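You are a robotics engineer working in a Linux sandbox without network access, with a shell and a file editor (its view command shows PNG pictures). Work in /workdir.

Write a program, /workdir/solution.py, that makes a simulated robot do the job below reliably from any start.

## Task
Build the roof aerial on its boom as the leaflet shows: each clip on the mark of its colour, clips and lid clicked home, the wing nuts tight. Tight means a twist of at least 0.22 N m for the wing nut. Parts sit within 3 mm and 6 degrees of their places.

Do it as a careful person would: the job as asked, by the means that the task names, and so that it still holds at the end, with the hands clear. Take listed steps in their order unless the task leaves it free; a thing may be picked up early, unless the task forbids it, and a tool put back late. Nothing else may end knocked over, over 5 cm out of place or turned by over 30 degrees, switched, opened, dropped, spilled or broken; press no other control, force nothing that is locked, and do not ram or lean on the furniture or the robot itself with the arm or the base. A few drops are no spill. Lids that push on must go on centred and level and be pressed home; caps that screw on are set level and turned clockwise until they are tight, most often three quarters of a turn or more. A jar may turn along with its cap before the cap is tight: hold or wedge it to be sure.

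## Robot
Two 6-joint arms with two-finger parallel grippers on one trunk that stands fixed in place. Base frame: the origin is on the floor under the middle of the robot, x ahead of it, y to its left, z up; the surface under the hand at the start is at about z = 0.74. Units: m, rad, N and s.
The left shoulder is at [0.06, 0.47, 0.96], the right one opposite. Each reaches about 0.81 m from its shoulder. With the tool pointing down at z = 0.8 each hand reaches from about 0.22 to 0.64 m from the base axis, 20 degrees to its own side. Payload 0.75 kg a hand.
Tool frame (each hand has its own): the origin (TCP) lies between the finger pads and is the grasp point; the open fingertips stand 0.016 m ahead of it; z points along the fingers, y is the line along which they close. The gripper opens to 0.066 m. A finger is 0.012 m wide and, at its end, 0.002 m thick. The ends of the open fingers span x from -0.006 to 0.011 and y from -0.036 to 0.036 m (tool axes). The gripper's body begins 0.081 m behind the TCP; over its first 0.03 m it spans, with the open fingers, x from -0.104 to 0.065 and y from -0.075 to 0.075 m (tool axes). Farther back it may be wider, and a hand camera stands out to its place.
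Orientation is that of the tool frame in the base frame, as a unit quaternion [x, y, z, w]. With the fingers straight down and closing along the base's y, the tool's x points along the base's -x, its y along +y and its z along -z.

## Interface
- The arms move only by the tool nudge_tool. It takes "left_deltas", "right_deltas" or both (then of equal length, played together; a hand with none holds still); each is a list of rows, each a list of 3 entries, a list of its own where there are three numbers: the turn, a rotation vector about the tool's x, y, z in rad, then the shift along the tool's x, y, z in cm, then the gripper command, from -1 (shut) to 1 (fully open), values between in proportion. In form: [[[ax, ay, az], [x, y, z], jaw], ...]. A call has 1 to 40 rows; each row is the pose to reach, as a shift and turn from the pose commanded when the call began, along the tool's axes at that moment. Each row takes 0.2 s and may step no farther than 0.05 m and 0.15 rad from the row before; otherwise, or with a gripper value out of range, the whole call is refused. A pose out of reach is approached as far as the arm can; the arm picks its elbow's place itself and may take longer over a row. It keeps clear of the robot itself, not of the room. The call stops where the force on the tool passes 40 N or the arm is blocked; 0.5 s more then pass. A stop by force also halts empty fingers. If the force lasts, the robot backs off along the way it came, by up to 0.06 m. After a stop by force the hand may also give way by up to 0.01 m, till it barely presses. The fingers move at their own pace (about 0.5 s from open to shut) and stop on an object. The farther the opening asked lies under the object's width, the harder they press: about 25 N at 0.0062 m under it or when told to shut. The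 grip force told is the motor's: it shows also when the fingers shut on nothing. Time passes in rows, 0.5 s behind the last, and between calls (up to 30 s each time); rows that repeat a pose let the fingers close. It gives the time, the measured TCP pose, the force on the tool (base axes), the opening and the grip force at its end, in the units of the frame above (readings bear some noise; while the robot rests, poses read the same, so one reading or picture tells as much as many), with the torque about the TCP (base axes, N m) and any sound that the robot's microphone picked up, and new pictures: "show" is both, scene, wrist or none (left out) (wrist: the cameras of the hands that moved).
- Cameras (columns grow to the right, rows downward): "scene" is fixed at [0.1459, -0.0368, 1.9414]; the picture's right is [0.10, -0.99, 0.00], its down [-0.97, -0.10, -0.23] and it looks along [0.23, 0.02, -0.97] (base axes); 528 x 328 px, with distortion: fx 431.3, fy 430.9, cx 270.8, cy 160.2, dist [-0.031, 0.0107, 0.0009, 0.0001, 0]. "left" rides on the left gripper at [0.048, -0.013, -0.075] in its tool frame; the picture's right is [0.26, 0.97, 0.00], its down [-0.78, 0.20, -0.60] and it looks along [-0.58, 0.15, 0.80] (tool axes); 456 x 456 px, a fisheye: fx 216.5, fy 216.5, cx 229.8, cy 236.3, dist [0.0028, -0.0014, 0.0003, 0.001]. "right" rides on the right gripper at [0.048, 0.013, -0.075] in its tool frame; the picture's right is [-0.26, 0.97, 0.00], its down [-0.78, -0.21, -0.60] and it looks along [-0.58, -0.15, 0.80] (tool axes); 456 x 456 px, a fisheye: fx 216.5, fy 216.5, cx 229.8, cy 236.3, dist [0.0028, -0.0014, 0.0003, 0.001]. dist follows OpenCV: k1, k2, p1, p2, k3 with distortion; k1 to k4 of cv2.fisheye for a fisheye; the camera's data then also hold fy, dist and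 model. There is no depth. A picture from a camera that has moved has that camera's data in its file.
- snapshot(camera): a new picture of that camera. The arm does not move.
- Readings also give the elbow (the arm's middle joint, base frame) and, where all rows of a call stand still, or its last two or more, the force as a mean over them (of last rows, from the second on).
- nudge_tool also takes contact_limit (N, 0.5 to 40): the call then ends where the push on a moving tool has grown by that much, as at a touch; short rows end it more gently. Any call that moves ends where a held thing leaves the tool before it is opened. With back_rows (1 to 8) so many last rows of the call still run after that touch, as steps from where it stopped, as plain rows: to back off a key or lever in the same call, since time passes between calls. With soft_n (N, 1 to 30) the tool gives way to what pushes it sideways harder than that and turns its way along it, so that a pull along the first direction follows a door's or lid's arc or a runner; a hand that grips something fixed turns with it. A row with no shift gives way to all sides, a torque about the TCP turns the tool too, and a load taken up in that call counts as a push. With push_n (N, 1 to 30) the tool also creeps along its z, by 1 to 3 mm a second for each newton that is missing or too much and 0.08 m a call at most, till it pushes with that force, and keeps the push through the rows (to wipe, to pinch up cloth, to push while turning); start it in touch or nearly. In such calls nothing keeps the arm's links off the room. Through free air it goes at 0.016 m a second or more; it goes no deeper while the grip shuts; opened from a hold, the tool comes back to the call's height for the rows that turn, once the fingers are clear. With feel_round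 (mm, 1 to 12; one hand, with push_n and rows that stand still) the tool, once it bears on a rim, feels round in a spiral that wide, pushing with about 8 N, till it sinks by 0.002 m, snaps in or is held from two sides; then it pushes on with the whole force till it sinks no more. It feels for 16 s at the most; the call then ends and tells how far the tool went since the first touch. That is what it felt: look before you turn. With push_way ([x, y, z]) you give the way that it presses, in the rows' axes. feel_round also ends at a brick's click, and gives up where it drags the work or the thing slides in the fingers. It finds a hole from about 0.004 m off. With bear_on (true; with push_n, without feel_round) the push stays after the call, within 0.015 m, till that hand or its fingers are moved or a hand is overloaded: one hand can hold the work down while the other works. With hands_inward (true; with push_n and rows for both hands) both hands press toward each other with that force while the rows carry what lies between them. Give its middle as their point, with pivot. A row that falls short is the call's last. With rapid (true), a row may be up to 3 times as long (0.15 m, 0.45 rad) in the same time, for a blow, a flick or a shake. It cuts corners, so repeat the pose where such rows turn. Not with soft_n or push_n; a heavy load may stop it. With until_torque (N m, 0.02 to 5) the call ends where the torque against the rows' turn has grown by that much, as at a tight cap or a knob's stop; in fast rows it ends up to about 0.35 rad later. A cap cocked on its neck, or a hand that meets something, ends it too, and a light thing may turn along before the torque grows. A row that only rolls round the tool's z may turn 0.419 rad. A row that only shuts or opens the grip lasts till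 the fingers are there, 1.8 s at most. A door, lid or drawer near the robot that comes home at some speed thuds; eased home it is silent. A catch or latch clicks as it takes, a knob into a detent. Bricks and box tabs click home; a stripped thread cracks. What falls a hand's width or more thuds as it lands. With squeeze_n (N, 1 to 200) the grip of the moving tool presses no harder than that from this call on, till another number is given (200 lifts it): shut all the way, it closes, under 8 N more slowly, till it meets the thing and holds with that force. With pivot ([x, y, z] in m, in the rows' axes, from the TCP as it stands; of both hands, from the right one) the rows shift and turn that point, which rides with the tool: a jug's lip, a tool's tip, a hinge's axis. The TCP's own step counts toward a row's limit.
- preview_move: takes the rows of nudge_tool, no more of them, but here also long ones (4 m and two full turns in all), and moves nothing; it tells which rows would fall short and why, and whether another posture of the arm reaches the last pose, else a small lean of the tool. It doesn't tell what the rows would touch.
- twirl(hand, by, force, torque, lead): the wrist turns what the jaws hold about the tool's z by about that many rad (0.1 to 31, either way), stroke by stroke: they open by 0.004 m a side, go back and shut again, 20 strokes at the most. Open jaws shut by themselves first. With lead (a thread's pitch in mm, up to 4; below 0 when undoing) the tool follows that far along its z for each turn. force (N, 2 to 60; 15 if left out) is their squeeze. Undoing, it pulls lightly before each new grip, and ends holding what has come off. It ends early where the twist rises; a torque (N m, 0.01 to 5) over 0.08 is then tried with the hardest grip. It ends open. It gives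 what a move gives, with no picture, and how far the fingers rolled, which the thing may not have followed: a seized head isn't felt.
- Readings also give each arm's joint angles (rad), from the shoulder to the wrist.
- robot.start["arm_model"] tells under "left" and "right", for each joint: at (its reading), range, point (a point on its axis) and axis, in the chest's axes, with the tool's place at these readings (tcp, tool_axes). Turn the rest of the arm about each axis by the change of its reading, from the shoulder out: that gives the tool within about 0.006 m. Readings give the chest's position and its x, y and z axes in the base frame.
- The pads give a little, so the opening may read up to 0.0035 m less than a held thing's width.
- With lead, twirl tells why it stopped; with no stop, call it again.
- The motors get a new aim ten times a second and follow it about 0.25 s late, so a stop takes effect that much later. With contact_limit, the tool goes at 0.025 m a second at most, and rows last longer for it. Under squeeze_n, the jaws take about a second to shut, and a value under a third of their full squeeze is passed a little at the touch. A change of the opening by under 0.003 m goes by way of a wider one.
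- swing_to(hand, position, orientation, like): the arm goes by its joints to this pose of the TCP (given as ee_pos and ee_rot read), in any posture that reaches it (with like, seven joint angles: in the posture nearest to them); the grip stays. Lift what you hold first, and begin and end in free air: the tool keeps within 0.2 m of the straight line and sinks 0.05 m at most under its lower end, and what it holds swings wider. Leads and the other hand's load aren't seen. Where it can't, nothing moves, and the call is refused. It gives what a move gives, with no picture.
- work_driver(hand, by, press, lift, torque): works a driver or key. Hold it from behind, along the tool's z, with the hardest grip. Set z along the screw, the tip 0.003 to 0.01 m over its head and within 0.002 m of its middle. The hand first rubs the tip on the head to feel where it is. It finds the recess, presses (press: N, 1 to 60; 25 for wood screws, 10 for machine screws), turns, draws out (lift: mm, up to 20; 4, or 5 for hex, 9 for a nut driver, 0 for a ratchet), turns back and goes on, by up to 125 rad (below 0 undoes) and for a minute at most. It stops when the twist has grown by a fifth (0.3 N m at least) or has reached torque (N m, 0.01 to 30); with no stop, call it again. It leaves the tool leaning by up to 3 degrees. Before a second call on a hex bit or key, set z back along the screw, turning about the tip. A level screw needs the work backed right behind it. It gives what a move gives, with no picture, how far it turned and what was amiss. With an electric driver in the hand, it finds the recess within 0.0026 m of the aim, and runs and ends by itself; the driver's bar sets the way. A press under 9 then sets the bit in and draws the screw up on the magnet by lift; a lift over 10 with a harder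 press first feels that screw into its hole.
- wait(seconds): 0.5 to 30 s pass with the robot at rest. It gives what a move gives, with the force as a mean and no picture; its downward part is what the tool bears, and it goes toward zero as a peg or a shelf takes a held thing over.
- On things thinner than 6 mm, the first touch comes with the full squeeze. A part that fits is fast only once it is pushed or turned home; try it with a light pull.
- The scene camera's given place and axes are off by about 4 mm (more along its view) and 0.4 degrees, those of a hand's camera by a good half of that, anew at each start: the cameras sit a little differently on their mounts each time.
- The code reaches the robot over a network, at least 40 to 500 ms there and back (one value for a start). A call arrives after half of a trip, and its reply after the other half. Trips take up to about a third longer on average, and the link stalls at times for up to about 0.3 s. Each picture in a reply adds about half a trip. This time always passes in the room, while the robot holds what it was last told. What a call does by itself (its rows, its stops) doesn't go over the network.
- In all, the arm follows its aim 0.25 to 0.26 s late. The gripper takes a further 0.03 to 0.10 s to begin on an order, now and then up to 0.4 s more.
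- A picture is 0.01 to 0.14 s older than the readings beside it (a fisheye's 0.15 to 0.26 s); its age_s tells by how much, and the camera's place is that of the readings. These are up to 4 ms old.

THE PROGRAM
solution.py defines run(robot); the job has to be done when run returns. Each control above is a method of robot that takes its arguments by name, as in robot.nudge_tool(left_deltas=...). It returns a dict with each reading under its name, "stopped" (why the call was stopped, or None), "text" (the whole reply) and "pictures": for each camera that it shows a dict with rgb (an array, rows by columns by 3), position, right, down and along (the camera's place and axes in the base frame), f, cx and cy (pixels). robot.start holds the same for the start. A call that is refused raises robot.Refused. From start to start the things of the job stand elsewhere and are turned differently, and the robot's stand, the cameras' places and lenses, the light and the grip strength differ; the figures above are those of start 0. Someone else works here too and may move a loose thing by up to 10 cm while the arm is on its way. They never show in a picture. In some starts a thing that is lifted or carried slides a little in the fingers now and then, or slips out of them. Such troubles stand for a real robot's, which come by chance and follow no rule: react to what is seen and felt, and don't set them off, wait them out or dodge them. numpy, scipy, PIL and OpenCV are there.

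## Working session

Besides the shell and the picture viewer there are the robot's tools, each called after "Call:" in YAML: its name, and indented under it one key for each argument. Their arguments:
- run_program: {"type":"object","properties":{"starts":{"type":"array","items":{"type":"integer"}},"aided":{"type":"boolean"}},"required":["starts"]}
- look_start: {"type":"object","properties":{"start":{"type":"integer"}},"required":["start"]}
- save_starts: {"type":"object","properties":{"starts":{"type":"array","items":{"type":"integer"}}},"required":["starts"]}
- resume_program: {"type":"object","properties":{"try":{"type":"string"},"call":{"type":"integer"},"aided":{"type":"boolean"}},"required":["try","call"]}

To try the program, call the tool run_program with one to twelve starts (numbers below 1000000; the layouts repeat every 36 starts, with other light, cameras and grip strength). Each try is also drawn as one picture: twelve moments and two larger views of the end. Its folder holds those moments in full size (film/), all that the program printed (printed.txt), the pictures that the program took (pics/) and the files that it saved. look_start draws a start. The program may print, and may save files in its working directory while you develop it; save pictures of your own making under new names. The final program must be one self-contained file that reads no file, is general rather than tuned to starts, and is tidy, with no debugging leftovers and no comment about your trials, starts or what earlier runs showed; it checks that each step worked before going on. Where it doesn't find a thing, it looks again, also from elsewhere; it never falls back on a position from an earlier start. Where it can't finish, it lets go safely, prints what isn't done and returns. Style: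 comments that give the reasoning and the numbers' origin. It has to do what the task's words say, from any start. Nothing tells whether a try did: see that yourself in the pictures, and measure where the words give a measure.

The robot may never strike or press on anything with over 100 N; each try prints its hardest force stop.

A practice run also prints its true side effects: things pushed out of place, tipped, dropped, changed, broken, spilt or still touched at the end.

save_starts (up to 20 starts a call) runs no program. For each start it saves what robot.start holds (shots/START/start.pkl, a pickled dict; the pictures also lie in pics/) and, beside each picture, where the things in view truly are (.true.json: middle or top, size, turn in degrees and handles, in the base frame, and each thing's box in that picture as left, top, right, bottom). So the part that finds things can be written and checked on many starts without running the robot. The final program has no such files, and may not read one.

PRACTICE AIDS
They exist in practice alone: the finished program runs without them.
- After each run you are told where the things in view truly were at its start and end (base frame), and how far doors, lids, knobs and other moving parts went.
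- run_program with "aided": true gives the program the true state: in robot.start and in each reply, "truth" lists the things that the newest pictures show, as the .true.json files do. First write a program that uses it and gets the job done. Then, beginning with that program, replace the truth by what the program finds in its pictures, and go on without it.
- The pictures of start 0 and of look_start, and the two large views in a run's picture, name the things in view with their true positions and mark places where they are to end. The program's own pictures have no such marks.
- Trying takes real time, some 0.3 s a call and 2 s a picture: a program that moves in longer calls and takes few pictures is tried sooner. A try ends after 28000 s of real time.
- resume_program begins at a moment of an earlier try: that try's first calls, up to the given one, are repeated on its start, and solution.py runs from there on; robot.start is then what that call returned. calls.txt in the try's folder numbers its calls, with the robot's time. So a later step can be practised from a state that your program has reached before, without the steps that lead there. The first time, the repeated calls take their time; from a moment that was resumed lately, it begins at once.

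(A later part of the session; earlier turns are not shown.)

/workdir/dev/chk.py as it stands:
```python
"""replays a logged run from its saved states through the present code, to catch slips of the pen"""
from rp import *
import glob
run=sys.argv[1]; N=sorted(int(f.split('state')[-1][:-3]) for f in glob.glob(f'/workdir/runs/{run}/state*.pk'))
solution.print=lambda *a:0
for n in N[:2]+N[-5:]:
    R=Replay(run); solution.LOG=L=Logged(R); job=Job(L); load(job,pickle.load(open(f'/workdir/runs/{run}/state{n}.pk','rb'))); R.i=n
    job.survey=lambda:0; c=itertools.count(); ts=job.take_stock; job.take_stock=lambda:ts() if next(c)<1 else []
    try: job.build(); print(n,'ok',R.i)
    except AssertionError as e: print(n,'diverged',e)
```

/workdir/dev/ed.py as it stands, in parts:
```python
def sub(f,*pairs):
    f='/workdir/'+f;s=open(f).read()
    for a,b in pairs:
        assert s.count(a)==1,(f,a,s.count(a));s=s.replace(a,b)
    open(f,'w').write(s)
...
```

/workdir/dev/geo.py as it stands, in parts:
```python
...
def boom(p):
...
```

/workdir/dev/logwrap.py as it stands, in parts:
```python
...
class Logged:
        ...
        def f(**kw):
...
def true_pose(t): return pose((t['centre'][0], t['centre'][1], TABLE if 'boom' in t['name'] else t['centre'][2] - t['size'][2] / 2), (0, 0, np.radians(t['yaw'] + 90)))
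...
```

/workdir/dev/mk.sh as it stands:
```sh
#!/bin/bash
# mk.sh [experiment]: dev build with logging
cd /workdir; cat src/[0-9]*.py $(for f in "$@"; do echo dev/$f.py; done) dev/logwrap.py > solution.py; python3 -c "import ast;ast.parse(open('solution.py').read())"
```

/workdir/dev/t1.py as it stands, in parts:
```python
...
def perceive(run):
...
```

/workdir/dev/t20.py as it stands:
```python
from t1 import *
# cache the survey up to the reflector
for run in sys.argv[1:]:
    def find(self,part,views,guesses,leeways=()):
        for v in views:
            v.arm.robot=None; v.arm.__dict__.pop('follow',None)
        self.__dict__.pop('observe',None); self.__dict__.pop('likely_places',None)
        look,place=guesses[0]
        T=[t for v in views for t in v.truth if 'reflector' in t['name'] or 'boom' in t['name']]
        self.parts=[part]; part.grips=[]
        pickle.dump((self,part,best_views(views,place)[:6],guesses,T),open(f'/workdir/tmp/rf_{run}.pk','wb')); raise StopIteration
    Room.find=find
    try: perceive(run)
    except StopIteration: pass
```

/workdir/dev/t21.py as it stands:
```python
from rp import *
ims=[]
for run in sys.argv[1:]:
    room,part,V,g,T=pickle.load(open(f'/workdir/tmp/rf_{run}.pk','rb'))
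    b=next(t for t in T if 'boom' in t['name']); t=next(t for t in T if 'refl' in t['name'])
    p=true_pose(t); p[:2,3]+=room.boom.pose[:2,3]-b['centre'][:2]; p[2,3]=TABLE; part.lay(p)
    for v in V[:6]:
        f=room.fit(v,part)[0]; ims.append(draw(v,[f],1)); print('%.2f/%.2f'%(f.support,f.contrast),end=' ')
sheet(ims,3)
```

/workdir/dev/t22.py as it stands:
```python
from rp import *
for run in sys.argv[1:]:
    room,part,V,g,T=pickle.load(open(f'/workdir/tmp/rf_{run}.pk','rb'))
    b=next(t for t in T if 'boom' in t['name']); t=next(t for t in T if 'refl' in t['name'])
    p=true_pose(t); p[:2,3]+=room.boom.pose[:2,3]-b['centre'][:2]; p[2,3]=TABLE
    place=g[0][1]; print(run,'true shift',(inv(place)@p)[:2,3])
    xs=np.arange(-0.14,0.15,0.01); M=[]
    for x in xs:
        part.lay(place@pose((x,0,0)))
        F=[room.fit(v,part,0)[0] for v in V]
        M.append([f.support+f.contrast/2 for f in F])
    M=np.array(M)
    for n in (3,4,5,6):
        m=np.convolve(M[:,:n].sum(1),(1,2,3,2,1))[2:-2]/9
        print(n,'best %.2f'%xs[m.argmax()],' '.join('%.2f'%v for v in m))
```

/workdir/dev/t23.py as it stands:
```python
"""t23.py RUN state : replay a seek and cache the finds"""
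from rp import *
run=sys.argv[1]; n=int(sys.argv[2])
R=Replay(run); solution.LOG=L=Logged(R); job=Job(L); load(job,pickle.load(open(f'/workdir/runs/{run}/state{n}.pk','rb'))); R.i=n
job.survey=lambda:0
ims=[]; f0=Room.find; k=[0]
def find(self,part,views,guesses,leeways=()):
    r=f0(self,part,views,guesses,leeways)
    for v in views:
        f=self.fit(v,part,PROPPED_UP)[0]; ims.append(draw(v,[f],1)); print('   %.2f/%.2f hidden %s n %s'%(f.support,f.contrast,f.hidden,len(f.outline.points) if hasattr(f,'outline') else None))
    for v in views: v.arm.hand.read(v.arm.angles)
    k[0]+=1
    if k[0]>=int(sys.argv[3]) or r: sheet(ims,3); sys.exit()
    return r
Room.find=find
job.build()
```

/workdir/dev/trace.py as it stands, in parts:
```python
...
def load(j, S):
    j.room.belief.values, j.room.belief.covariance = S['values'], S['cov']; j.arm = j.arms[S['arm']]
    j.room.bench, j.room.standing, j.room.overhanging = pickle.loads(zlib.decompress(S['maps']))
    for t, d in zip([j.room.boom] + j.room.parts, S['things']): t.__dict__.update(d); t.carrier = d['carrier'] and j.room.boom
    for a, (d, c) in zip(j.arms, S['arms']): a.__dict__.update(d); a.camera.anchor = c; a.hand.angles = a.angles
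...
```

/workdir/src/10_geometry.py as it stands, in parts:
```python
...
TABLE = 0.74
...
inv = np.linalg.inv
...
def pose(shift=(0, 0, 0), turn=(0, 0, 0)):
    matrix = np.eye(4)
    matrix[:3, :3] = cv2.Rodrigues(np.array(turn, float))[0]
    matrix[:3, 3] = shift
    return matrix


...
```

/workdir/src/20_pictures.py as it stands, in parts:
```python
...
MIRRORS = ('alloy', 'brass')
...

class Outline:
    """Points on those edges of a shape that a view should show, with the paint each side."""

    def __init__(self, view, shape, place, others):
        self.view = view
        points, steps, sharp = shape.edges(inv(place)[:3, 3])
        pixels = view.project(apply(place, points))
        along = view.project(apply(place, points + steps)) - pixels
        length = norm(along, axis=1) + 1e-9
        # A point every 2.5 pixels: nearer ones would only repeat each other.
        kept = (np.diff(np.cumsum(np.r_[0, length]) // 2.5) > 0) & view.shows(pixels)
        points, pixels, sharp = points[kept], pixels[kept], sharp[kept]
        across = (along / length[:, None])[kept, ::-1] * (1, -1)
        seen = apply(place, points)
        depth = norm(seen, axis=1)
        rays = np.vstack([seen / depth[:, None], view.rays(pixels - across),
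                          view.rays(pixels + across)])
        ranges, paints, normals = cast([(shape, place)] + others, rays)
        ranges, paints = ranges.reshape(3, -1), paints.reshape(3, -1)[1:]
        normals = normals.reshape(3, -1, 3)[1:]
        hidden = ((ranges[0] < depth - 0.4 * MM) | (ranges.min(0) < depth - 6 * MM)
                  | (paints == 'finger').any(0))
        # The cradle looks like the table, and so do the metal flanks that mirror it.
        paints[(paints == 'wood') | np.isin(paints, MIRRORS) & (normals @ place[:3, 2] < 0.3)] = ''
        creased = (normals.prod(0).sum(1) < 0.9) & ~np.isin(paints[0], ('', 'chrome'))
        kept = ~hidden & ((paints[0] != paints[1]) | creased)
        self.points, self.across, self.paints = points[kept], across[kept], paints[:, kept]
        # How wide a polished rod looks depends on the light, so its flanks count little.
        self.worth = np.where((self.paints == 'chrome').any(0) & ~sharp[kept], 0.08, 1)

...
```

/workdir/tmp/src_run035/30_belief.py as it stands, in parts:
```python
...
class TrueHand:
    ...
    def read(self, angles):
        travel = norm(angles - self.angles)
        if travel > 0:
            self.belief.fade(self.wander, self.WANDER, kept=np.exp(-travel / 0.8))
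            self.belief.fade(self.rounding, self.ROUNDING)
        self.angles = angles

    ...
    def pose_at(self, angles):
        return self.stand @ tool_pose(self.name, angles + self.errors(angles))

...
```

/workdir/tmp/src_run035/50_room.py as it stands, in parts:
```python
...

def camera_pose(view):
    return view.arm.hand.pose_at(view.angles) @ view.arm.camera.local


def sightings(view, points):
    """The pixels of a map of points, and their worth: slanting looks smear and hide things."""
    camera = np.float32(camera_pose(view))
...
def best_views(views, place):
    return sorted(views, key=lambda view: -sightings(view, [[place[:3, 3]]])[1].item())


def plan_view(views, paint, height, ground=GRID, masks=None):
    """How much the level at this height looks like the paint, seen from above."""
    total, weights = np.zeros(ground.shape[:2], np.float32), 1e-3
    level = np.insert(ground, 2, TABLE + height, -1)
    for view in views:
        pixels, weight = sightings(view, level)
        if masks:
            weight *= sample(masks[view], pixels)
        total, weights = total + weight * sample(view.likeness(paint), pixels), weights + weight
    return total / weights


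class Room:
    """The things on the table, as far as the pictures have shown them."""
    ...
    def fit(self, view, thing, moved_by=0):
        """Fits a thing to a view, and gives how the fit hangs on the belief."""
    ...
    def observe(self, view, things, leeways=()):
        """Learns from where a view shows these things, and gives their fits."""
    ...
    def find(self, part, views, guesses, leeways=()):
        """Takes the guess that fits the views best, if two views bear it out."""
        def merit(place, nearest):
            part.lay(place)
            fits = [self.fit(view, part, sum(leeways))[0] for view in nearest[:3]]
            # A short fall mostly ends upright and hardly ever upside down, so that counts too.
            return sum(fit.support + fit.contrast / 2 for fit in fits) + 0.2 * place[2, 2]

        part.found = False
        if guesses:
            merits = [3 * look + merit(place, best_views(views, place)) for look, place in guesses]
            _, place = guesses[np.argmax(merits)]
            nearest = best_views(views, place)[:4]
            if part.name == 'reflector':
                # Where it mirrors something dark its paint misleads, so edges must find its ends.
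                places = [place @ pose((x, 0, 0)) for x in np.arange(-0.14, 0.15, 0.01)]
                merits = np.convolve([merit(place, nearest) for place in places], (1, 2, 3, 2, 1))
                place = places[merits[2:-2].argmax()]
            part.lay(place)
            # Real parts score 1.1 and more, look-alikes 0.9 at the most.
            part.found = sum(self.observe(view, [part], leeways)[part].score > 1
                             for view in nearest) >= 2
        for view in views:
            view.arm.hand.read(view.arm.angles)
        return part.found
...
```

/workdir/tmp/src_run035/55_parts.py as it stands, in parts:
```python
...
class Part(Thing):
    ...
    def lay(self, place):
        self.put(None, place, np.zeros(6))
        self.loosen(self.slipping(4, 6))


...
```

View /workdir/tmp/a.png

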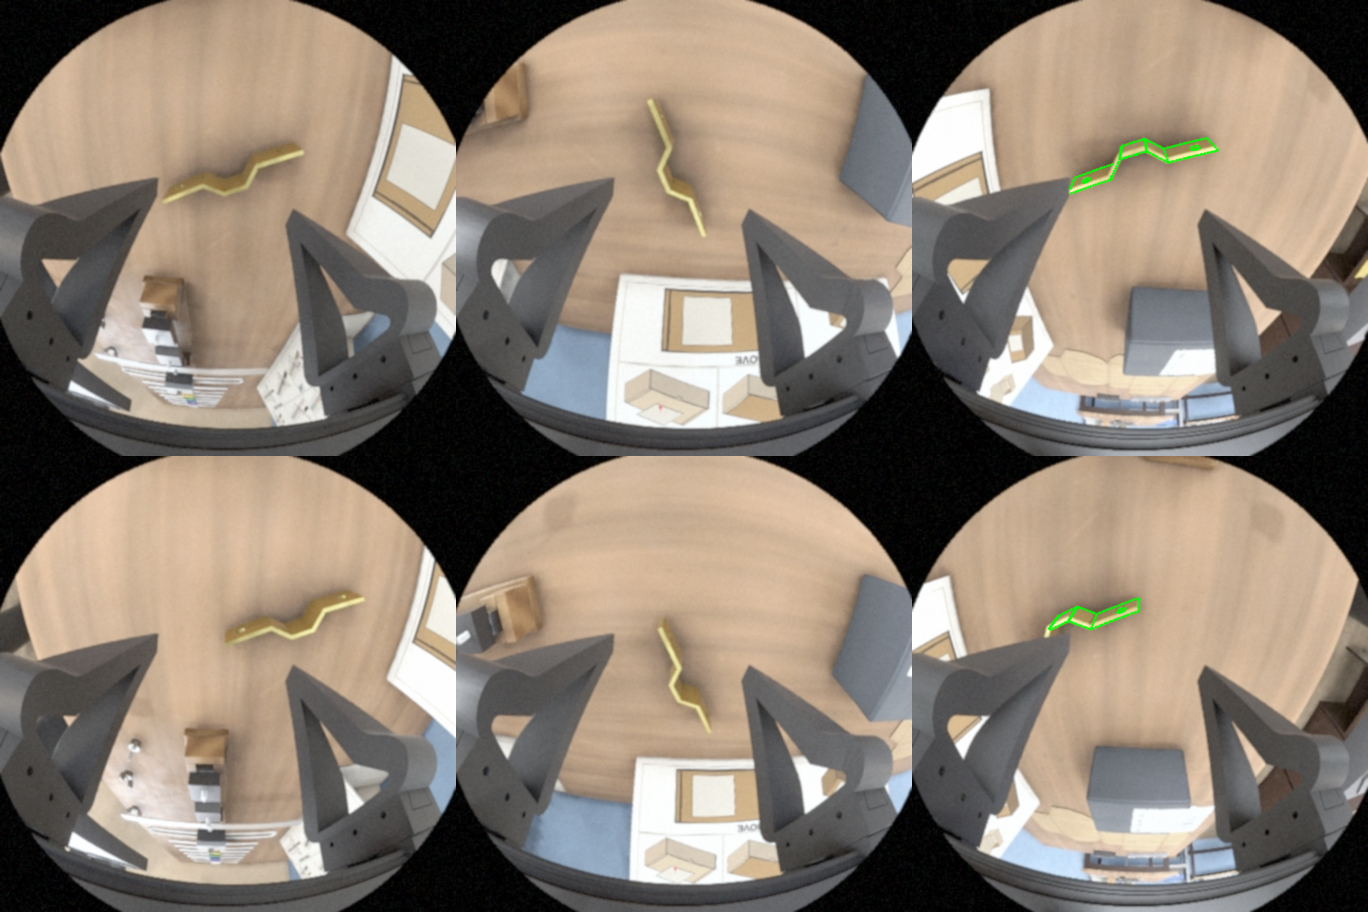

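```bash
cd /workdir && cat dev/ed.py && python3 - <<'EOF'
import re
p='src/20_pictures.py'; s=open(p).read()
old="""        paints[(paints == 'wood') | np.isin(paints, MIRRORS) & (normals @ place[:3, 2] < 0.3)] = ''
"""
new="""        flanks = normals @ camera_pose(view)[2, :3] < 0.3
        paints[(paints == 'wood') | np.isin(paints, MIRRORS) & flanks] = ''
"""
assert old in s; s=s.replace(old,new)
old2="""class Outline:
"""
new2="""def camera_pose(view):
    return view.arm.hand.pose_at(view.angles) @ view.arm.camera.local


class Outline:
"""
s=s.replace(old2,new2); open(p,'w').write(s)
p='src/50_room.py'; s=open(p).read()
old="""def camera_pose(view):
    return view.arm.hand.pose_at(view.angles) @ view.arm.camera.local


"""
assert old in s; s=s.replace(old,'')
old=s[s.index("        def merit(place, nearest):"):s.index("        for view in views:\n            view.arm.hand.read(view.arm.angles)\n        return part.found")]
new="""        def merit(place, nearest):
            part.lay(place)
            fits = [self.fit(view, part, sum(leeways))[0] for view in nearest]
            # A short fall mostly ends upright and hardly ever upside down, so that counts too.
            return sum(fit.support + fit.contrast / 2 for fit in fits) + 0.2 * place[2, 2]

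        part.found = False
        if guesses:
            merits = [3 * look + merit(place, best_views(views, place)[:3])
                      for look, place in guesses]
            _, place = guesses[np.argmax(merits)]
            nearest = best_views(views, place)[:6]
            if part.name == 'reflector':
                # Where it mirrors something dark its paint misleads, so edges must find its ends.
                places = [place @ pose((x, 0, 0)) for x in np.arange(-0.14, 0.15, 0.01)]
                merits = np.convolve([merit(place, nearest) for place in places], (1, 2, 3, 2, 1))
                place = places[merits[2:-2].argmax()]
            part.lay(place)
            # Real parts score 1.1 and more, look-alikes 0.9 at the most.
            part.found = sum(self.observe(view, [part], leeways)[part].score > 1
                             for view in nearest[:4]) >= 2
"""
s=s.replace(old,new); open(p,'w').write(s)
EOF
dev/mk.sh trace && cd dev && python3 t23.py 035_start80 450 2
```

```text
def sub(f,*pairs):
    f='/workdir/'+f;s=open(f).read()
    for a,b in pairs:
        assert s.count(a)==1,(f,a,s.count(a));s=s.replace(a,b)
    open(f,'w').write(s)
def between(f,a,b,new):
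    f='/workdir/'+f;s=open(f).read();i=s.index(a);j=s.index(b,i) if b else len(s);open(f,'w').write(s[:i]+new+s[j:])
0 == t0 strap left tilt 0 w26 firm 1 slide 0 cost 0.1 seat
2   look free w33.8 boom 0.00 part 0.99 0.57 true [ 70. 496.   7.] 64.0/0 err [-0.9 -0.3  0.9] 1/0 
8   look held w25.1 boom 0.00 part 0.97 0.57 true [ 71. 495.  46.] 64.0/0 err [-0.6 -0.2  0. ] 1/0 
9   * None stopped in row 13 (left hand): the held thing left the tool; the commanded pose 
9 !!! move it slipped out of the fingers
Trying the strap again: it slipped out of the fingers.
9 free_hand strap
13 seek strap
34 find strap True 3 [545.8 394.3 753. ] tilt 90
   0.99/0.57 hidden False n 137
   0.92/0.53 hidden False n 144
   0.96/0.48 hidden False n 165
```

View /workdir/tmp/a.png

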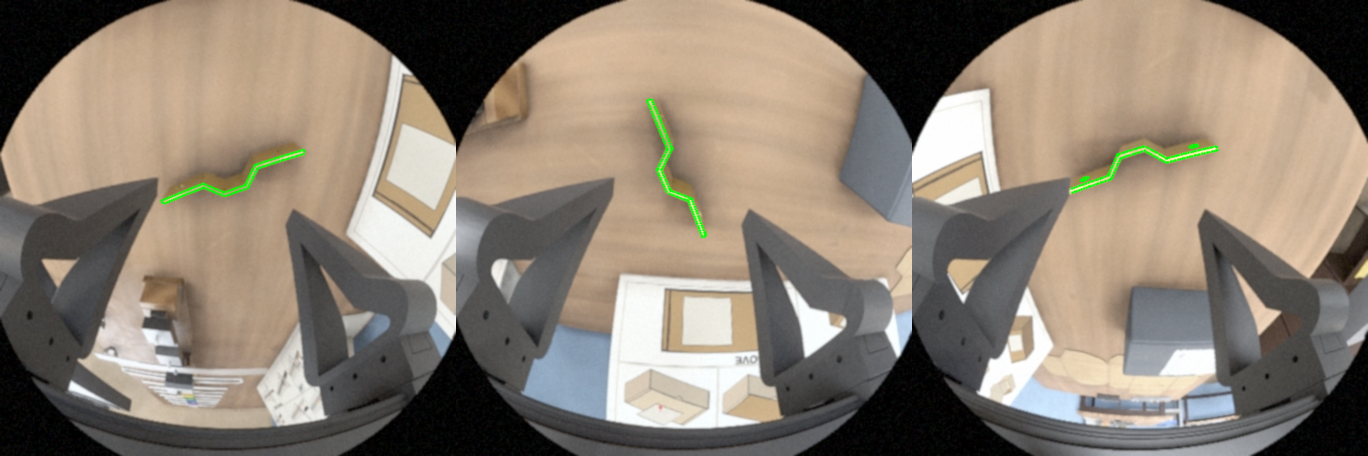

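```bash
cd /workdir/dev && (ls ../runs | grep -E '^(030|031|034|035)_' | xargs -P 2 -n 1 python3 t1.py > ../tmp/sv_all.txt 2>&1 &) ; sleep 560; cat ../tmp/sv_all.txt | cut -c1-250
```

```text
030_start66 114s [-6.  -1.3  0.1] []
030_start72 115s [-8.8 -2.2 -0.5] []
030_start75 115s [-11.4   3.3   0.4] []
030_start78 116s [-6.7 -2.3 -0.2] []
030_start79 113s [-12.4  -1.6  -0.1] []
030_start81 114s [-11.1  -1.5  -0.2] []
030_start86 117s [-9.5  7.8  0.9] [('orange director', np.True_, array([ 7. ,  0.2, -0.4])), ('green director', np.True_, array([ 6.7, -2.1,  0. ])), ('saddle', np.True_, array([-3.8, -7. , -0.1])), ('reflector', np.True_, array([-6.3, -1.8, -0.8]))]
031_start86 115s [-10.    7.8   0.9] [('orange director', np.True_, array([ 6.6,  0.3, -0.4])), ('green director', np.True_, array([ 7. , -2.6,  0.3])), ('saddle', np.True_, array([-3.2, -6.8,  0. ]))]
```

```bash
sleep 575; cat /workdir/tmp/sv_all.txt | cut -c1-250 | tail -n +9
```

```text
031_start93 114s [-11.4  -0.9  -0.2] []
031_start91 117s [-9.  -1.7 -0.2] []
031_start95 113s [-4.6 -4.3 -0.5] [('wing nut 3', np.False_, array([ 278.6, -247.7,   32.5]))]
031_start97 112s [-6.3 -2.4 -0.2] []
031_start99 112s [-10.7   0.1   0. ] []
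031_start98 114s [-4.6 -2.3 -0.1] []
034_start65 113s [-5.3  2.9  0.4] []
034_start67 114s [-8.5 -0.7 -0. ] []
034_start68 116s [-15.1   2.9   0.4] [('blue director', np.True_, array([-0.5,  6.1, -1.1])), ('reflector', np.True_, array([-27.5,   0.9,  -0.3]))]
034_start70 115s [-6.  -4.5 -0.3] []
```

```bash
sleep 520; cat /workdir/tmp/sv_all.txt | cut -c1-250 | tail -n +19; pgrep -f t1.py | wc -l
```

```text
034_start83 124s [-9.5 -5.1  0. ] []
034_start71 129s [-10.3  -1.1   0.4] []
034_start89 125s [-11.7  -2.   -0.1] []
035_start73 130s [-2.5  3.8  0.4] []
035_start74 134s [-10.    1.7   0.4] []
035_start76 134s [-8.8 -1.  -0.1] []
035_start77 129s [-11.5   1.2   0. ] []
035_start80 125s [-3.5  5.8  0.5] []
3
```

```bash
cd /workdir/dev && grep -n -A6 "== .*reflector" ../runs/034_start68/trace.txt | cut -c1-170 | head -30; head -8 ../runs/031_start95/trace.txt | cut -c1-150; python3 t20.py 034_start68 2>&1 | tail -1; python3 t22.py 034_start68; python3 t21.py 034_start68; tail -2 ../tmp/sv_all.txt
```

```text
127:458 == t793 reflector left tilt 10 w26 firm 1 slide 0 cost 0.6 seat
128-461   look free w33.8 boom 0.00 part 1.00 0.77 true [-11. 330.  10.] -95.0/0 err [ 0.  -0.5  0.7] 0/0 
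129-474   look held w25.6 boom 0.00 part 1.00 0.66 true [-14. 331.  46.] -95.0/1 err [ 0.2 -0.8  0.6] -0/1 
130-476   look held w25.6 boom 0.91 part 0.99 0.54 true [  1. 121.  90.] -90.0/1 err [0.3 0.1 0.9] 1/1 off [ 1.7 44.4  0.6]
131-478   look held w25.6 boom 0.92 part 0.96 0.55 true [ -1. 122.  67.] -90.0/1 err [0.4 0.4 0.8] 0/0 off [ 0.7 21.3  0.3]
132-487   look held w25.6 boom 0.89 part 0.99 0.57 true [  0. 122.  47.] -90.0/1 err [-0.2  0.3 -0.3] 0/1 off [0.3 0.2 0.6]
133-487   press True click False Fz [0.8, 0.9, 9.4, 10.0, 10.1] [0.3 0.2 0.6]
35 find wing nut 3 False 16 [678. 556. 740.] tilt 0
35 find wing nut 3 False 16 [676. 506. 740.] tilt 0
35 find wing nut 3 False 16 [ 636. -136.  740.] tilt 0
35 find wing nut 3 False 16 [678. 582. 740.] tilt 0
35 seek wing nut 3
46 find wing nut 3 False 3 [594. 370. 740.] tilt 0
52 find wing nut 3 False 3 [434. 448. 740.] tilt 0
58 find wing nut 3 False 3 [427.2 449.4 745.9] tilt 50
RuntimeError: generator raised StopIteration
034_start68 true shift [-0. -0.]
3 best 0.00 1.89 2.53 2.88 2.94 3.03 3.13 3.21 3.28 3.34 3.39 3.45 3.54 3.67 3.79 3.83 3.79 3.68 3.54 3.41 3.31 3.25 3.24 3.27 3.34 3.38 3.39 3.36 3.32 2.93 2.19
4 best 0.00 2.39 3.22 3.67 3.75 3.85 3.96 4.06 4.15 4.23 4.32 4.45 4.63 4.82 4.96 4.97 4.88 4.73 4.61 4.56 4.55 4.39 4.10 3.70 3.48 3.38 3.39 3.36 3.32 2.93 2.19
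5 best 0.00 2.77 3.74 4.28 4.38 4.51 4.67 4.84 5.01 5.17 5.34 5.54 5.79 6.05 6.23 6.27 6.13 5.91 5.68 5.53 5.45 5.24 4.91 4.51 4.28 4.18 4.18 4.14 4.12 3.64 2.73
6 best 0.03 2.77 3.74 4.28 4.38 4.51 4.67 4.84 5.01 5.17 5.34 5.54 5.79 6.05 6.23 6.27 6.29 6.31 6.44 6.44 6.35 6.01 5.58 5.11 4.87 4.77 4.77 4.74 4.70 4.14 3.09
0.97/0.64 0.94/0.65 1.00/0.67 0.92/0.52 0.97/0.64 0.00/0.00 035_start90 147s [-6.9 -3.  -0.3] [('yellow director', np.True_, array([-7.1,  0.3,  0.1]))]
035_start82 150s [-5.1  1.2  0.2] []
```

View /workdir/tmp/a.png

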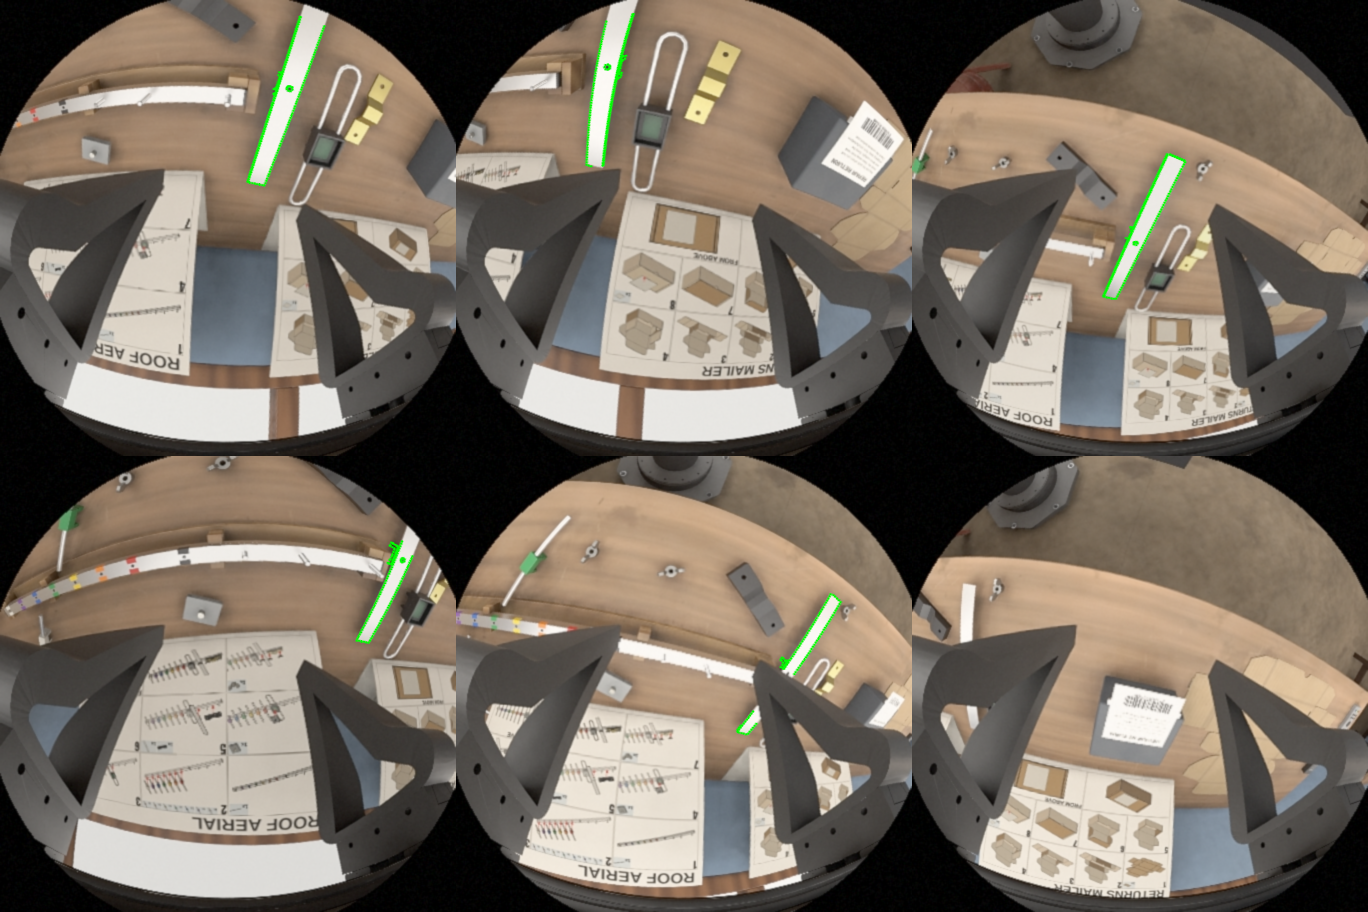

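```bash
cd /workdir/dev && cat > t24.py <<'EOF'
from t1 import *
class Done(Exception): pass
for run in sys.argv[1:]:
    def find(room,part,views,guesses,leeways=()):
        look,place=guesses[0]
        T=[t for v in views for t in v.truth if 'reflector' in t['name'] or 'boom' in t['name']]
        b=next(t for t in T if 'boom' in t['name']); t=next(t for t in T if 'refl' in t['name'])
        p=true_pose(t); p[:2,3]+=room.boom.pose[:2,3]-b['centre'][:2]; p[2,3]=TABLE
        V=best_views(views,place)[:6]; M=[]
        for x in np.arange(-0.14,0.15,0.01):
            part.lay(place@pose((x,0,0)))
            F=[room.fit(v,part,0)[0] for v in V]
            M.append([(f.support,f.contrast,f.hidden,len(f.outline.points) if hasattr(f,'outline') else 0) for f in F])
        pickle.dump((np.array(M,float),(inv(place)@p)[:2,3]),open(f'/workdir/tmp/rm_{run}.pk','wb')); raise Done
    Room.find=find
    try: perceive(run)
    except Done: print(run,'ok',flush=True)
EOF
ls ../runs | tr '\n' ' '; (ls ../runs | grep -E '^(02[3-7]|030|031|034|035)_' | tac | xargs -P 2 -n 1 python3 t24.py > ../tmp/rm_all.txt 2>&1 &) ; sleep 540; grep -c ok ../tmp/rm_all.txt
```

```text
002_start1 004_start0 005_start0 005_start36 006_start0 007_start0 008_start11 008_start13 008_start17 008_start2 008_start22 008_start28 008_start33 008_start5 009_start11 009_start17 009_start2 009_start33 010_start0 011_start0 012_start0 013_start0 014_start0 015_start0 016_start0 017_start0 018_start0 019_start36 019_start37 019_start38 019_start39 019_start40 019_start41 019_start42 019_start43 019_start44 019_start45 019_start46 019_start47 020_start38 021_start37 021_start51 021_start52 021_start59 022_start36 022_start37 022_start39 022_start40 022_start41 022_start43 023_start36 023_start37 024_start37 024_start41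 024_start44 024_start46 024_start51 024_start52 024_start54 024_start57 025_start38 025_start40 025_start47 025_start48 025_start53 025_start54 025_start59 026_start59 027_start49 027_start56 027_start58 027_start60 027_start64 027_start66 027_start69 028_start58 029_start58 030_start66 030_start72 030_start75 030_start78 030_start79 030_start81 030_start86 031_start86 031_start91 031_start93 031_start95 031_start97 031_start98 031_start99 032_start86 033_start65 033_start67 033_start68 033_start70 033_start71 033_start83 033_start89 034_start65 034_start67 034_start68 034_start70 034_start71 034_start83 034_start89 035_start73 035_start74 035_start76 035_start77 035_start80 035_start82 035_start90 14
```

```bash
cd /workdir/dev && cat > t25.py <<'EOF'
import numpy as np,glob,pickle,warnings
warnings.simplefilter('ignore')
xs=np.arange(-0.14,0.15,0.01)
def sm(m): return np.convolve(np.nan_to_num(m),(1,2,3,2,1))[2:-2]/9
R={}
for n in (3,4,5,6):
    R['sum%d'%n]=lambda M,n=n:(M[:,:n,0]+M[:,:n,1]/2).sum(1)/n
    R['mean%d'%n]=lambda M,n=n:(M[:,:n,0]+M[:,:n,1]/2).sum(1)/np.maximum((1-M[:,:n,2]).sum(1),3)
for k,r in R.items():
    E=[];G=[]
    for f in sorted(glob.glob('/workdir/tmp/rm_0*.pk')):
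        M,t=pickle.load(open(f,'rb')); m=sm(r(M)); E.append(xs[m.argmax()]-t[0])
        near=abs(xs-t[0])<0.016; far=abs(xs-t[0])>0.025
        G.append(m[near].max()-m[far].max() if near.any() else np.nan)
    E=np.array(E)*1e3; print(k,len(E),'bad',np.sort(abs(E))[::-1][:4].round(),'gap',np.sort(G)[:5].round(3))
EOF
sleep 560; python3 t25.py
```

```text
sum3 28 bad [39. 11.  8.  7.] gap [-0.021  0.018  0.028  0.033  0.037]
mean3 28 bad [39. 11.  8.  7.] gap [-0.021  0.018  0.028  0.033  0.037]
sum4 28 bad [68. 11.  5.  5.] gap [-0.037  0.023  0.038  0.043  0.048]
mean4 28 bad [11.  8.  5.  5.] gap [0.023 0.038 0.043 0.048 0.048]
sum5 28 bad [14. 14. 11. 11.] gap [0.037 0.04  0.051 0.052 0.062]
mean5 28 bad [14. 11. 11.  5.] gap [0.037 0.04  0.051 0.052 0.062]
sum6 28 bad [33. 14. 11. 11.] gap [-0.025  0.041  0.048  0.049  0.063]
mean6 28 bad [11. 11.  7.  5.] gap [0.041 0.048 0.055 0.063 0.069]
```

```bash
cd /workdir/dev && python3 - <<'EOF'
from ed import *
sub('src/50_room.py',
("""            # A short fall mostly ends upright and hardly ever upside down, so that counts too.
            return sum(fit.support + fit.contrast / 2 for fit in fits) + 0.2 * place[2, 2]
""","""            scores = [fit.support + fit.contrast / 2 for fit in fits if not fit.hidden]
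            # A short fall mostly ends upright and hardly ever upside down, so that counts too.
            return sum(scores) / max(len(scores), 3) + 0.07 * place[2, 2]
"""),
("""            merits = [3 * look + merit(place, best_views(views, place)[:3])
                      for look, place in guesses]
""","""            merits = [look + merit(place, best_views(views, place)[:3]) for look, place in guesses]
"""))
EOF
sleep 570; grep -c ok ../tmp/rm_all.txt
```

```text
44
```

```bash
cd /workdir/dev; for i in $(seq 56); do pgrep -f "python3 t24" >/dev/null || break; sleep 10; done; python3 t25.py; grep -v ok ../tmp/rm_all.txt | grep -i error | sort | uniq -c
```

```text
sum3 50 bad [39. 27. 11. 10.] gap [-0.022 -0.021  0.014  0.018  0.018]
mean3 50 bad [39. 27. 11. 10.] gap [-0.022 -0.021  0.014  0.018  0.018]
sum4 50 bad [68. 11. 10.  7.] gap [-0.037  0.009  0.023  0.038  0.043]
mean4 50 bad [11. 10.  8.  7.] gap [0.009 0.023 0.038 0.043 0.044]
sum5 50 bad [14. 14. 13. 13.] gap [0.029 0.037 0.04  0.051 0.052]
mean5 50 bad [14. 13. 13. 11.] gap [0.037 0.04  0.051 0.052 0.058]
sum6 50 bad [33. 14. 13. 11.] gap [-0.025  0.005  0.041  0.048  0.049]
mean6 50 bad [13. 11. 11.  7.] gap [0.041 0.048 0.055 0.055 0.063]
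      1 FileNotFoundError: [Errno 2] No such file or directory: '/workdir/runs/024_start57/log.pkl'
```

```bash
cd /workdir && dev/mk.sh trace && cd dev && (python3 t1.py 034_start68 035_start76 > ../tmp/o1.txt 2>&1 &) ; cd /workdir/dev; python3 chk.py 034_start83 2>&1 | grep -E "^[0-9]+ (ok|diverged)|Error|Traceback"; python3 t23.py 035_start80 450 2 | tail -4; while pgrep -f "python3 t1.py" >/dev/null && [ $((++n)) -lt 30 ] && [ $(wc -l < ../tmp/o1.txt) -lt 2 ]; do sleep 10; done; cat ../tmp/o1.txt
```

```text
35 ok 59
59 ok 94
491 ok 520
520 ok 549
549 ok 690
690 ok 829
829 ok 976
34 find strap True 3 [545.8 394.3 753. ] tilt 90
   0.99/0.57 hidden False n 137
   0.92/0.53 hidden False n 144
   0.96/0.48 hidden False n 165
```

```bash
cd /workdir; sleep 100; cat tmp/o1.txt; pgrep -af "t1.py|t24.py" | grep -v pgrep | cut -c1-100
```

```text
034_start68 112s [-9.9  0.5  0.1] []
```

```bash
cd /workdir; for i in $(seq 30); do kill -0 27014 2>/dev/null || break; sleep 5; done; cat tmp/o1.txt; cat src/[0-9]*.py > solution.py; python3 -c "import solution; print(solution.run)"; awk 'length>100' solution.py | wc -l; grep -nE "open\(|truth|pickle|imwrite|import " solution.py; python3 -m pyflakes solution.py 2>&1 | head -3; wc -l solution.py; md5sum solution.py; cp -r src tmp/src_run036; df -h /workdir | tail -1
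```

```text
034_start68 112s [-9.9  0.5  0.1] []
035_start76 114s [-8.8 -1.  -0.1] []
<function run at 0x7effb7045440>
0
11:import collections
12:import contextlib
13:import functools
14:import itertools
15:import re
17:import cv2
18:import numpy as np
19:from scipy.spatial.transform import Rotation
python3.13: No module named pyflakes
2014 solution.py
69cac084c1c8c200a7413d85e2eb5e15  solution.py
/dev/vda        252G  9.2G   72G  12% /
```

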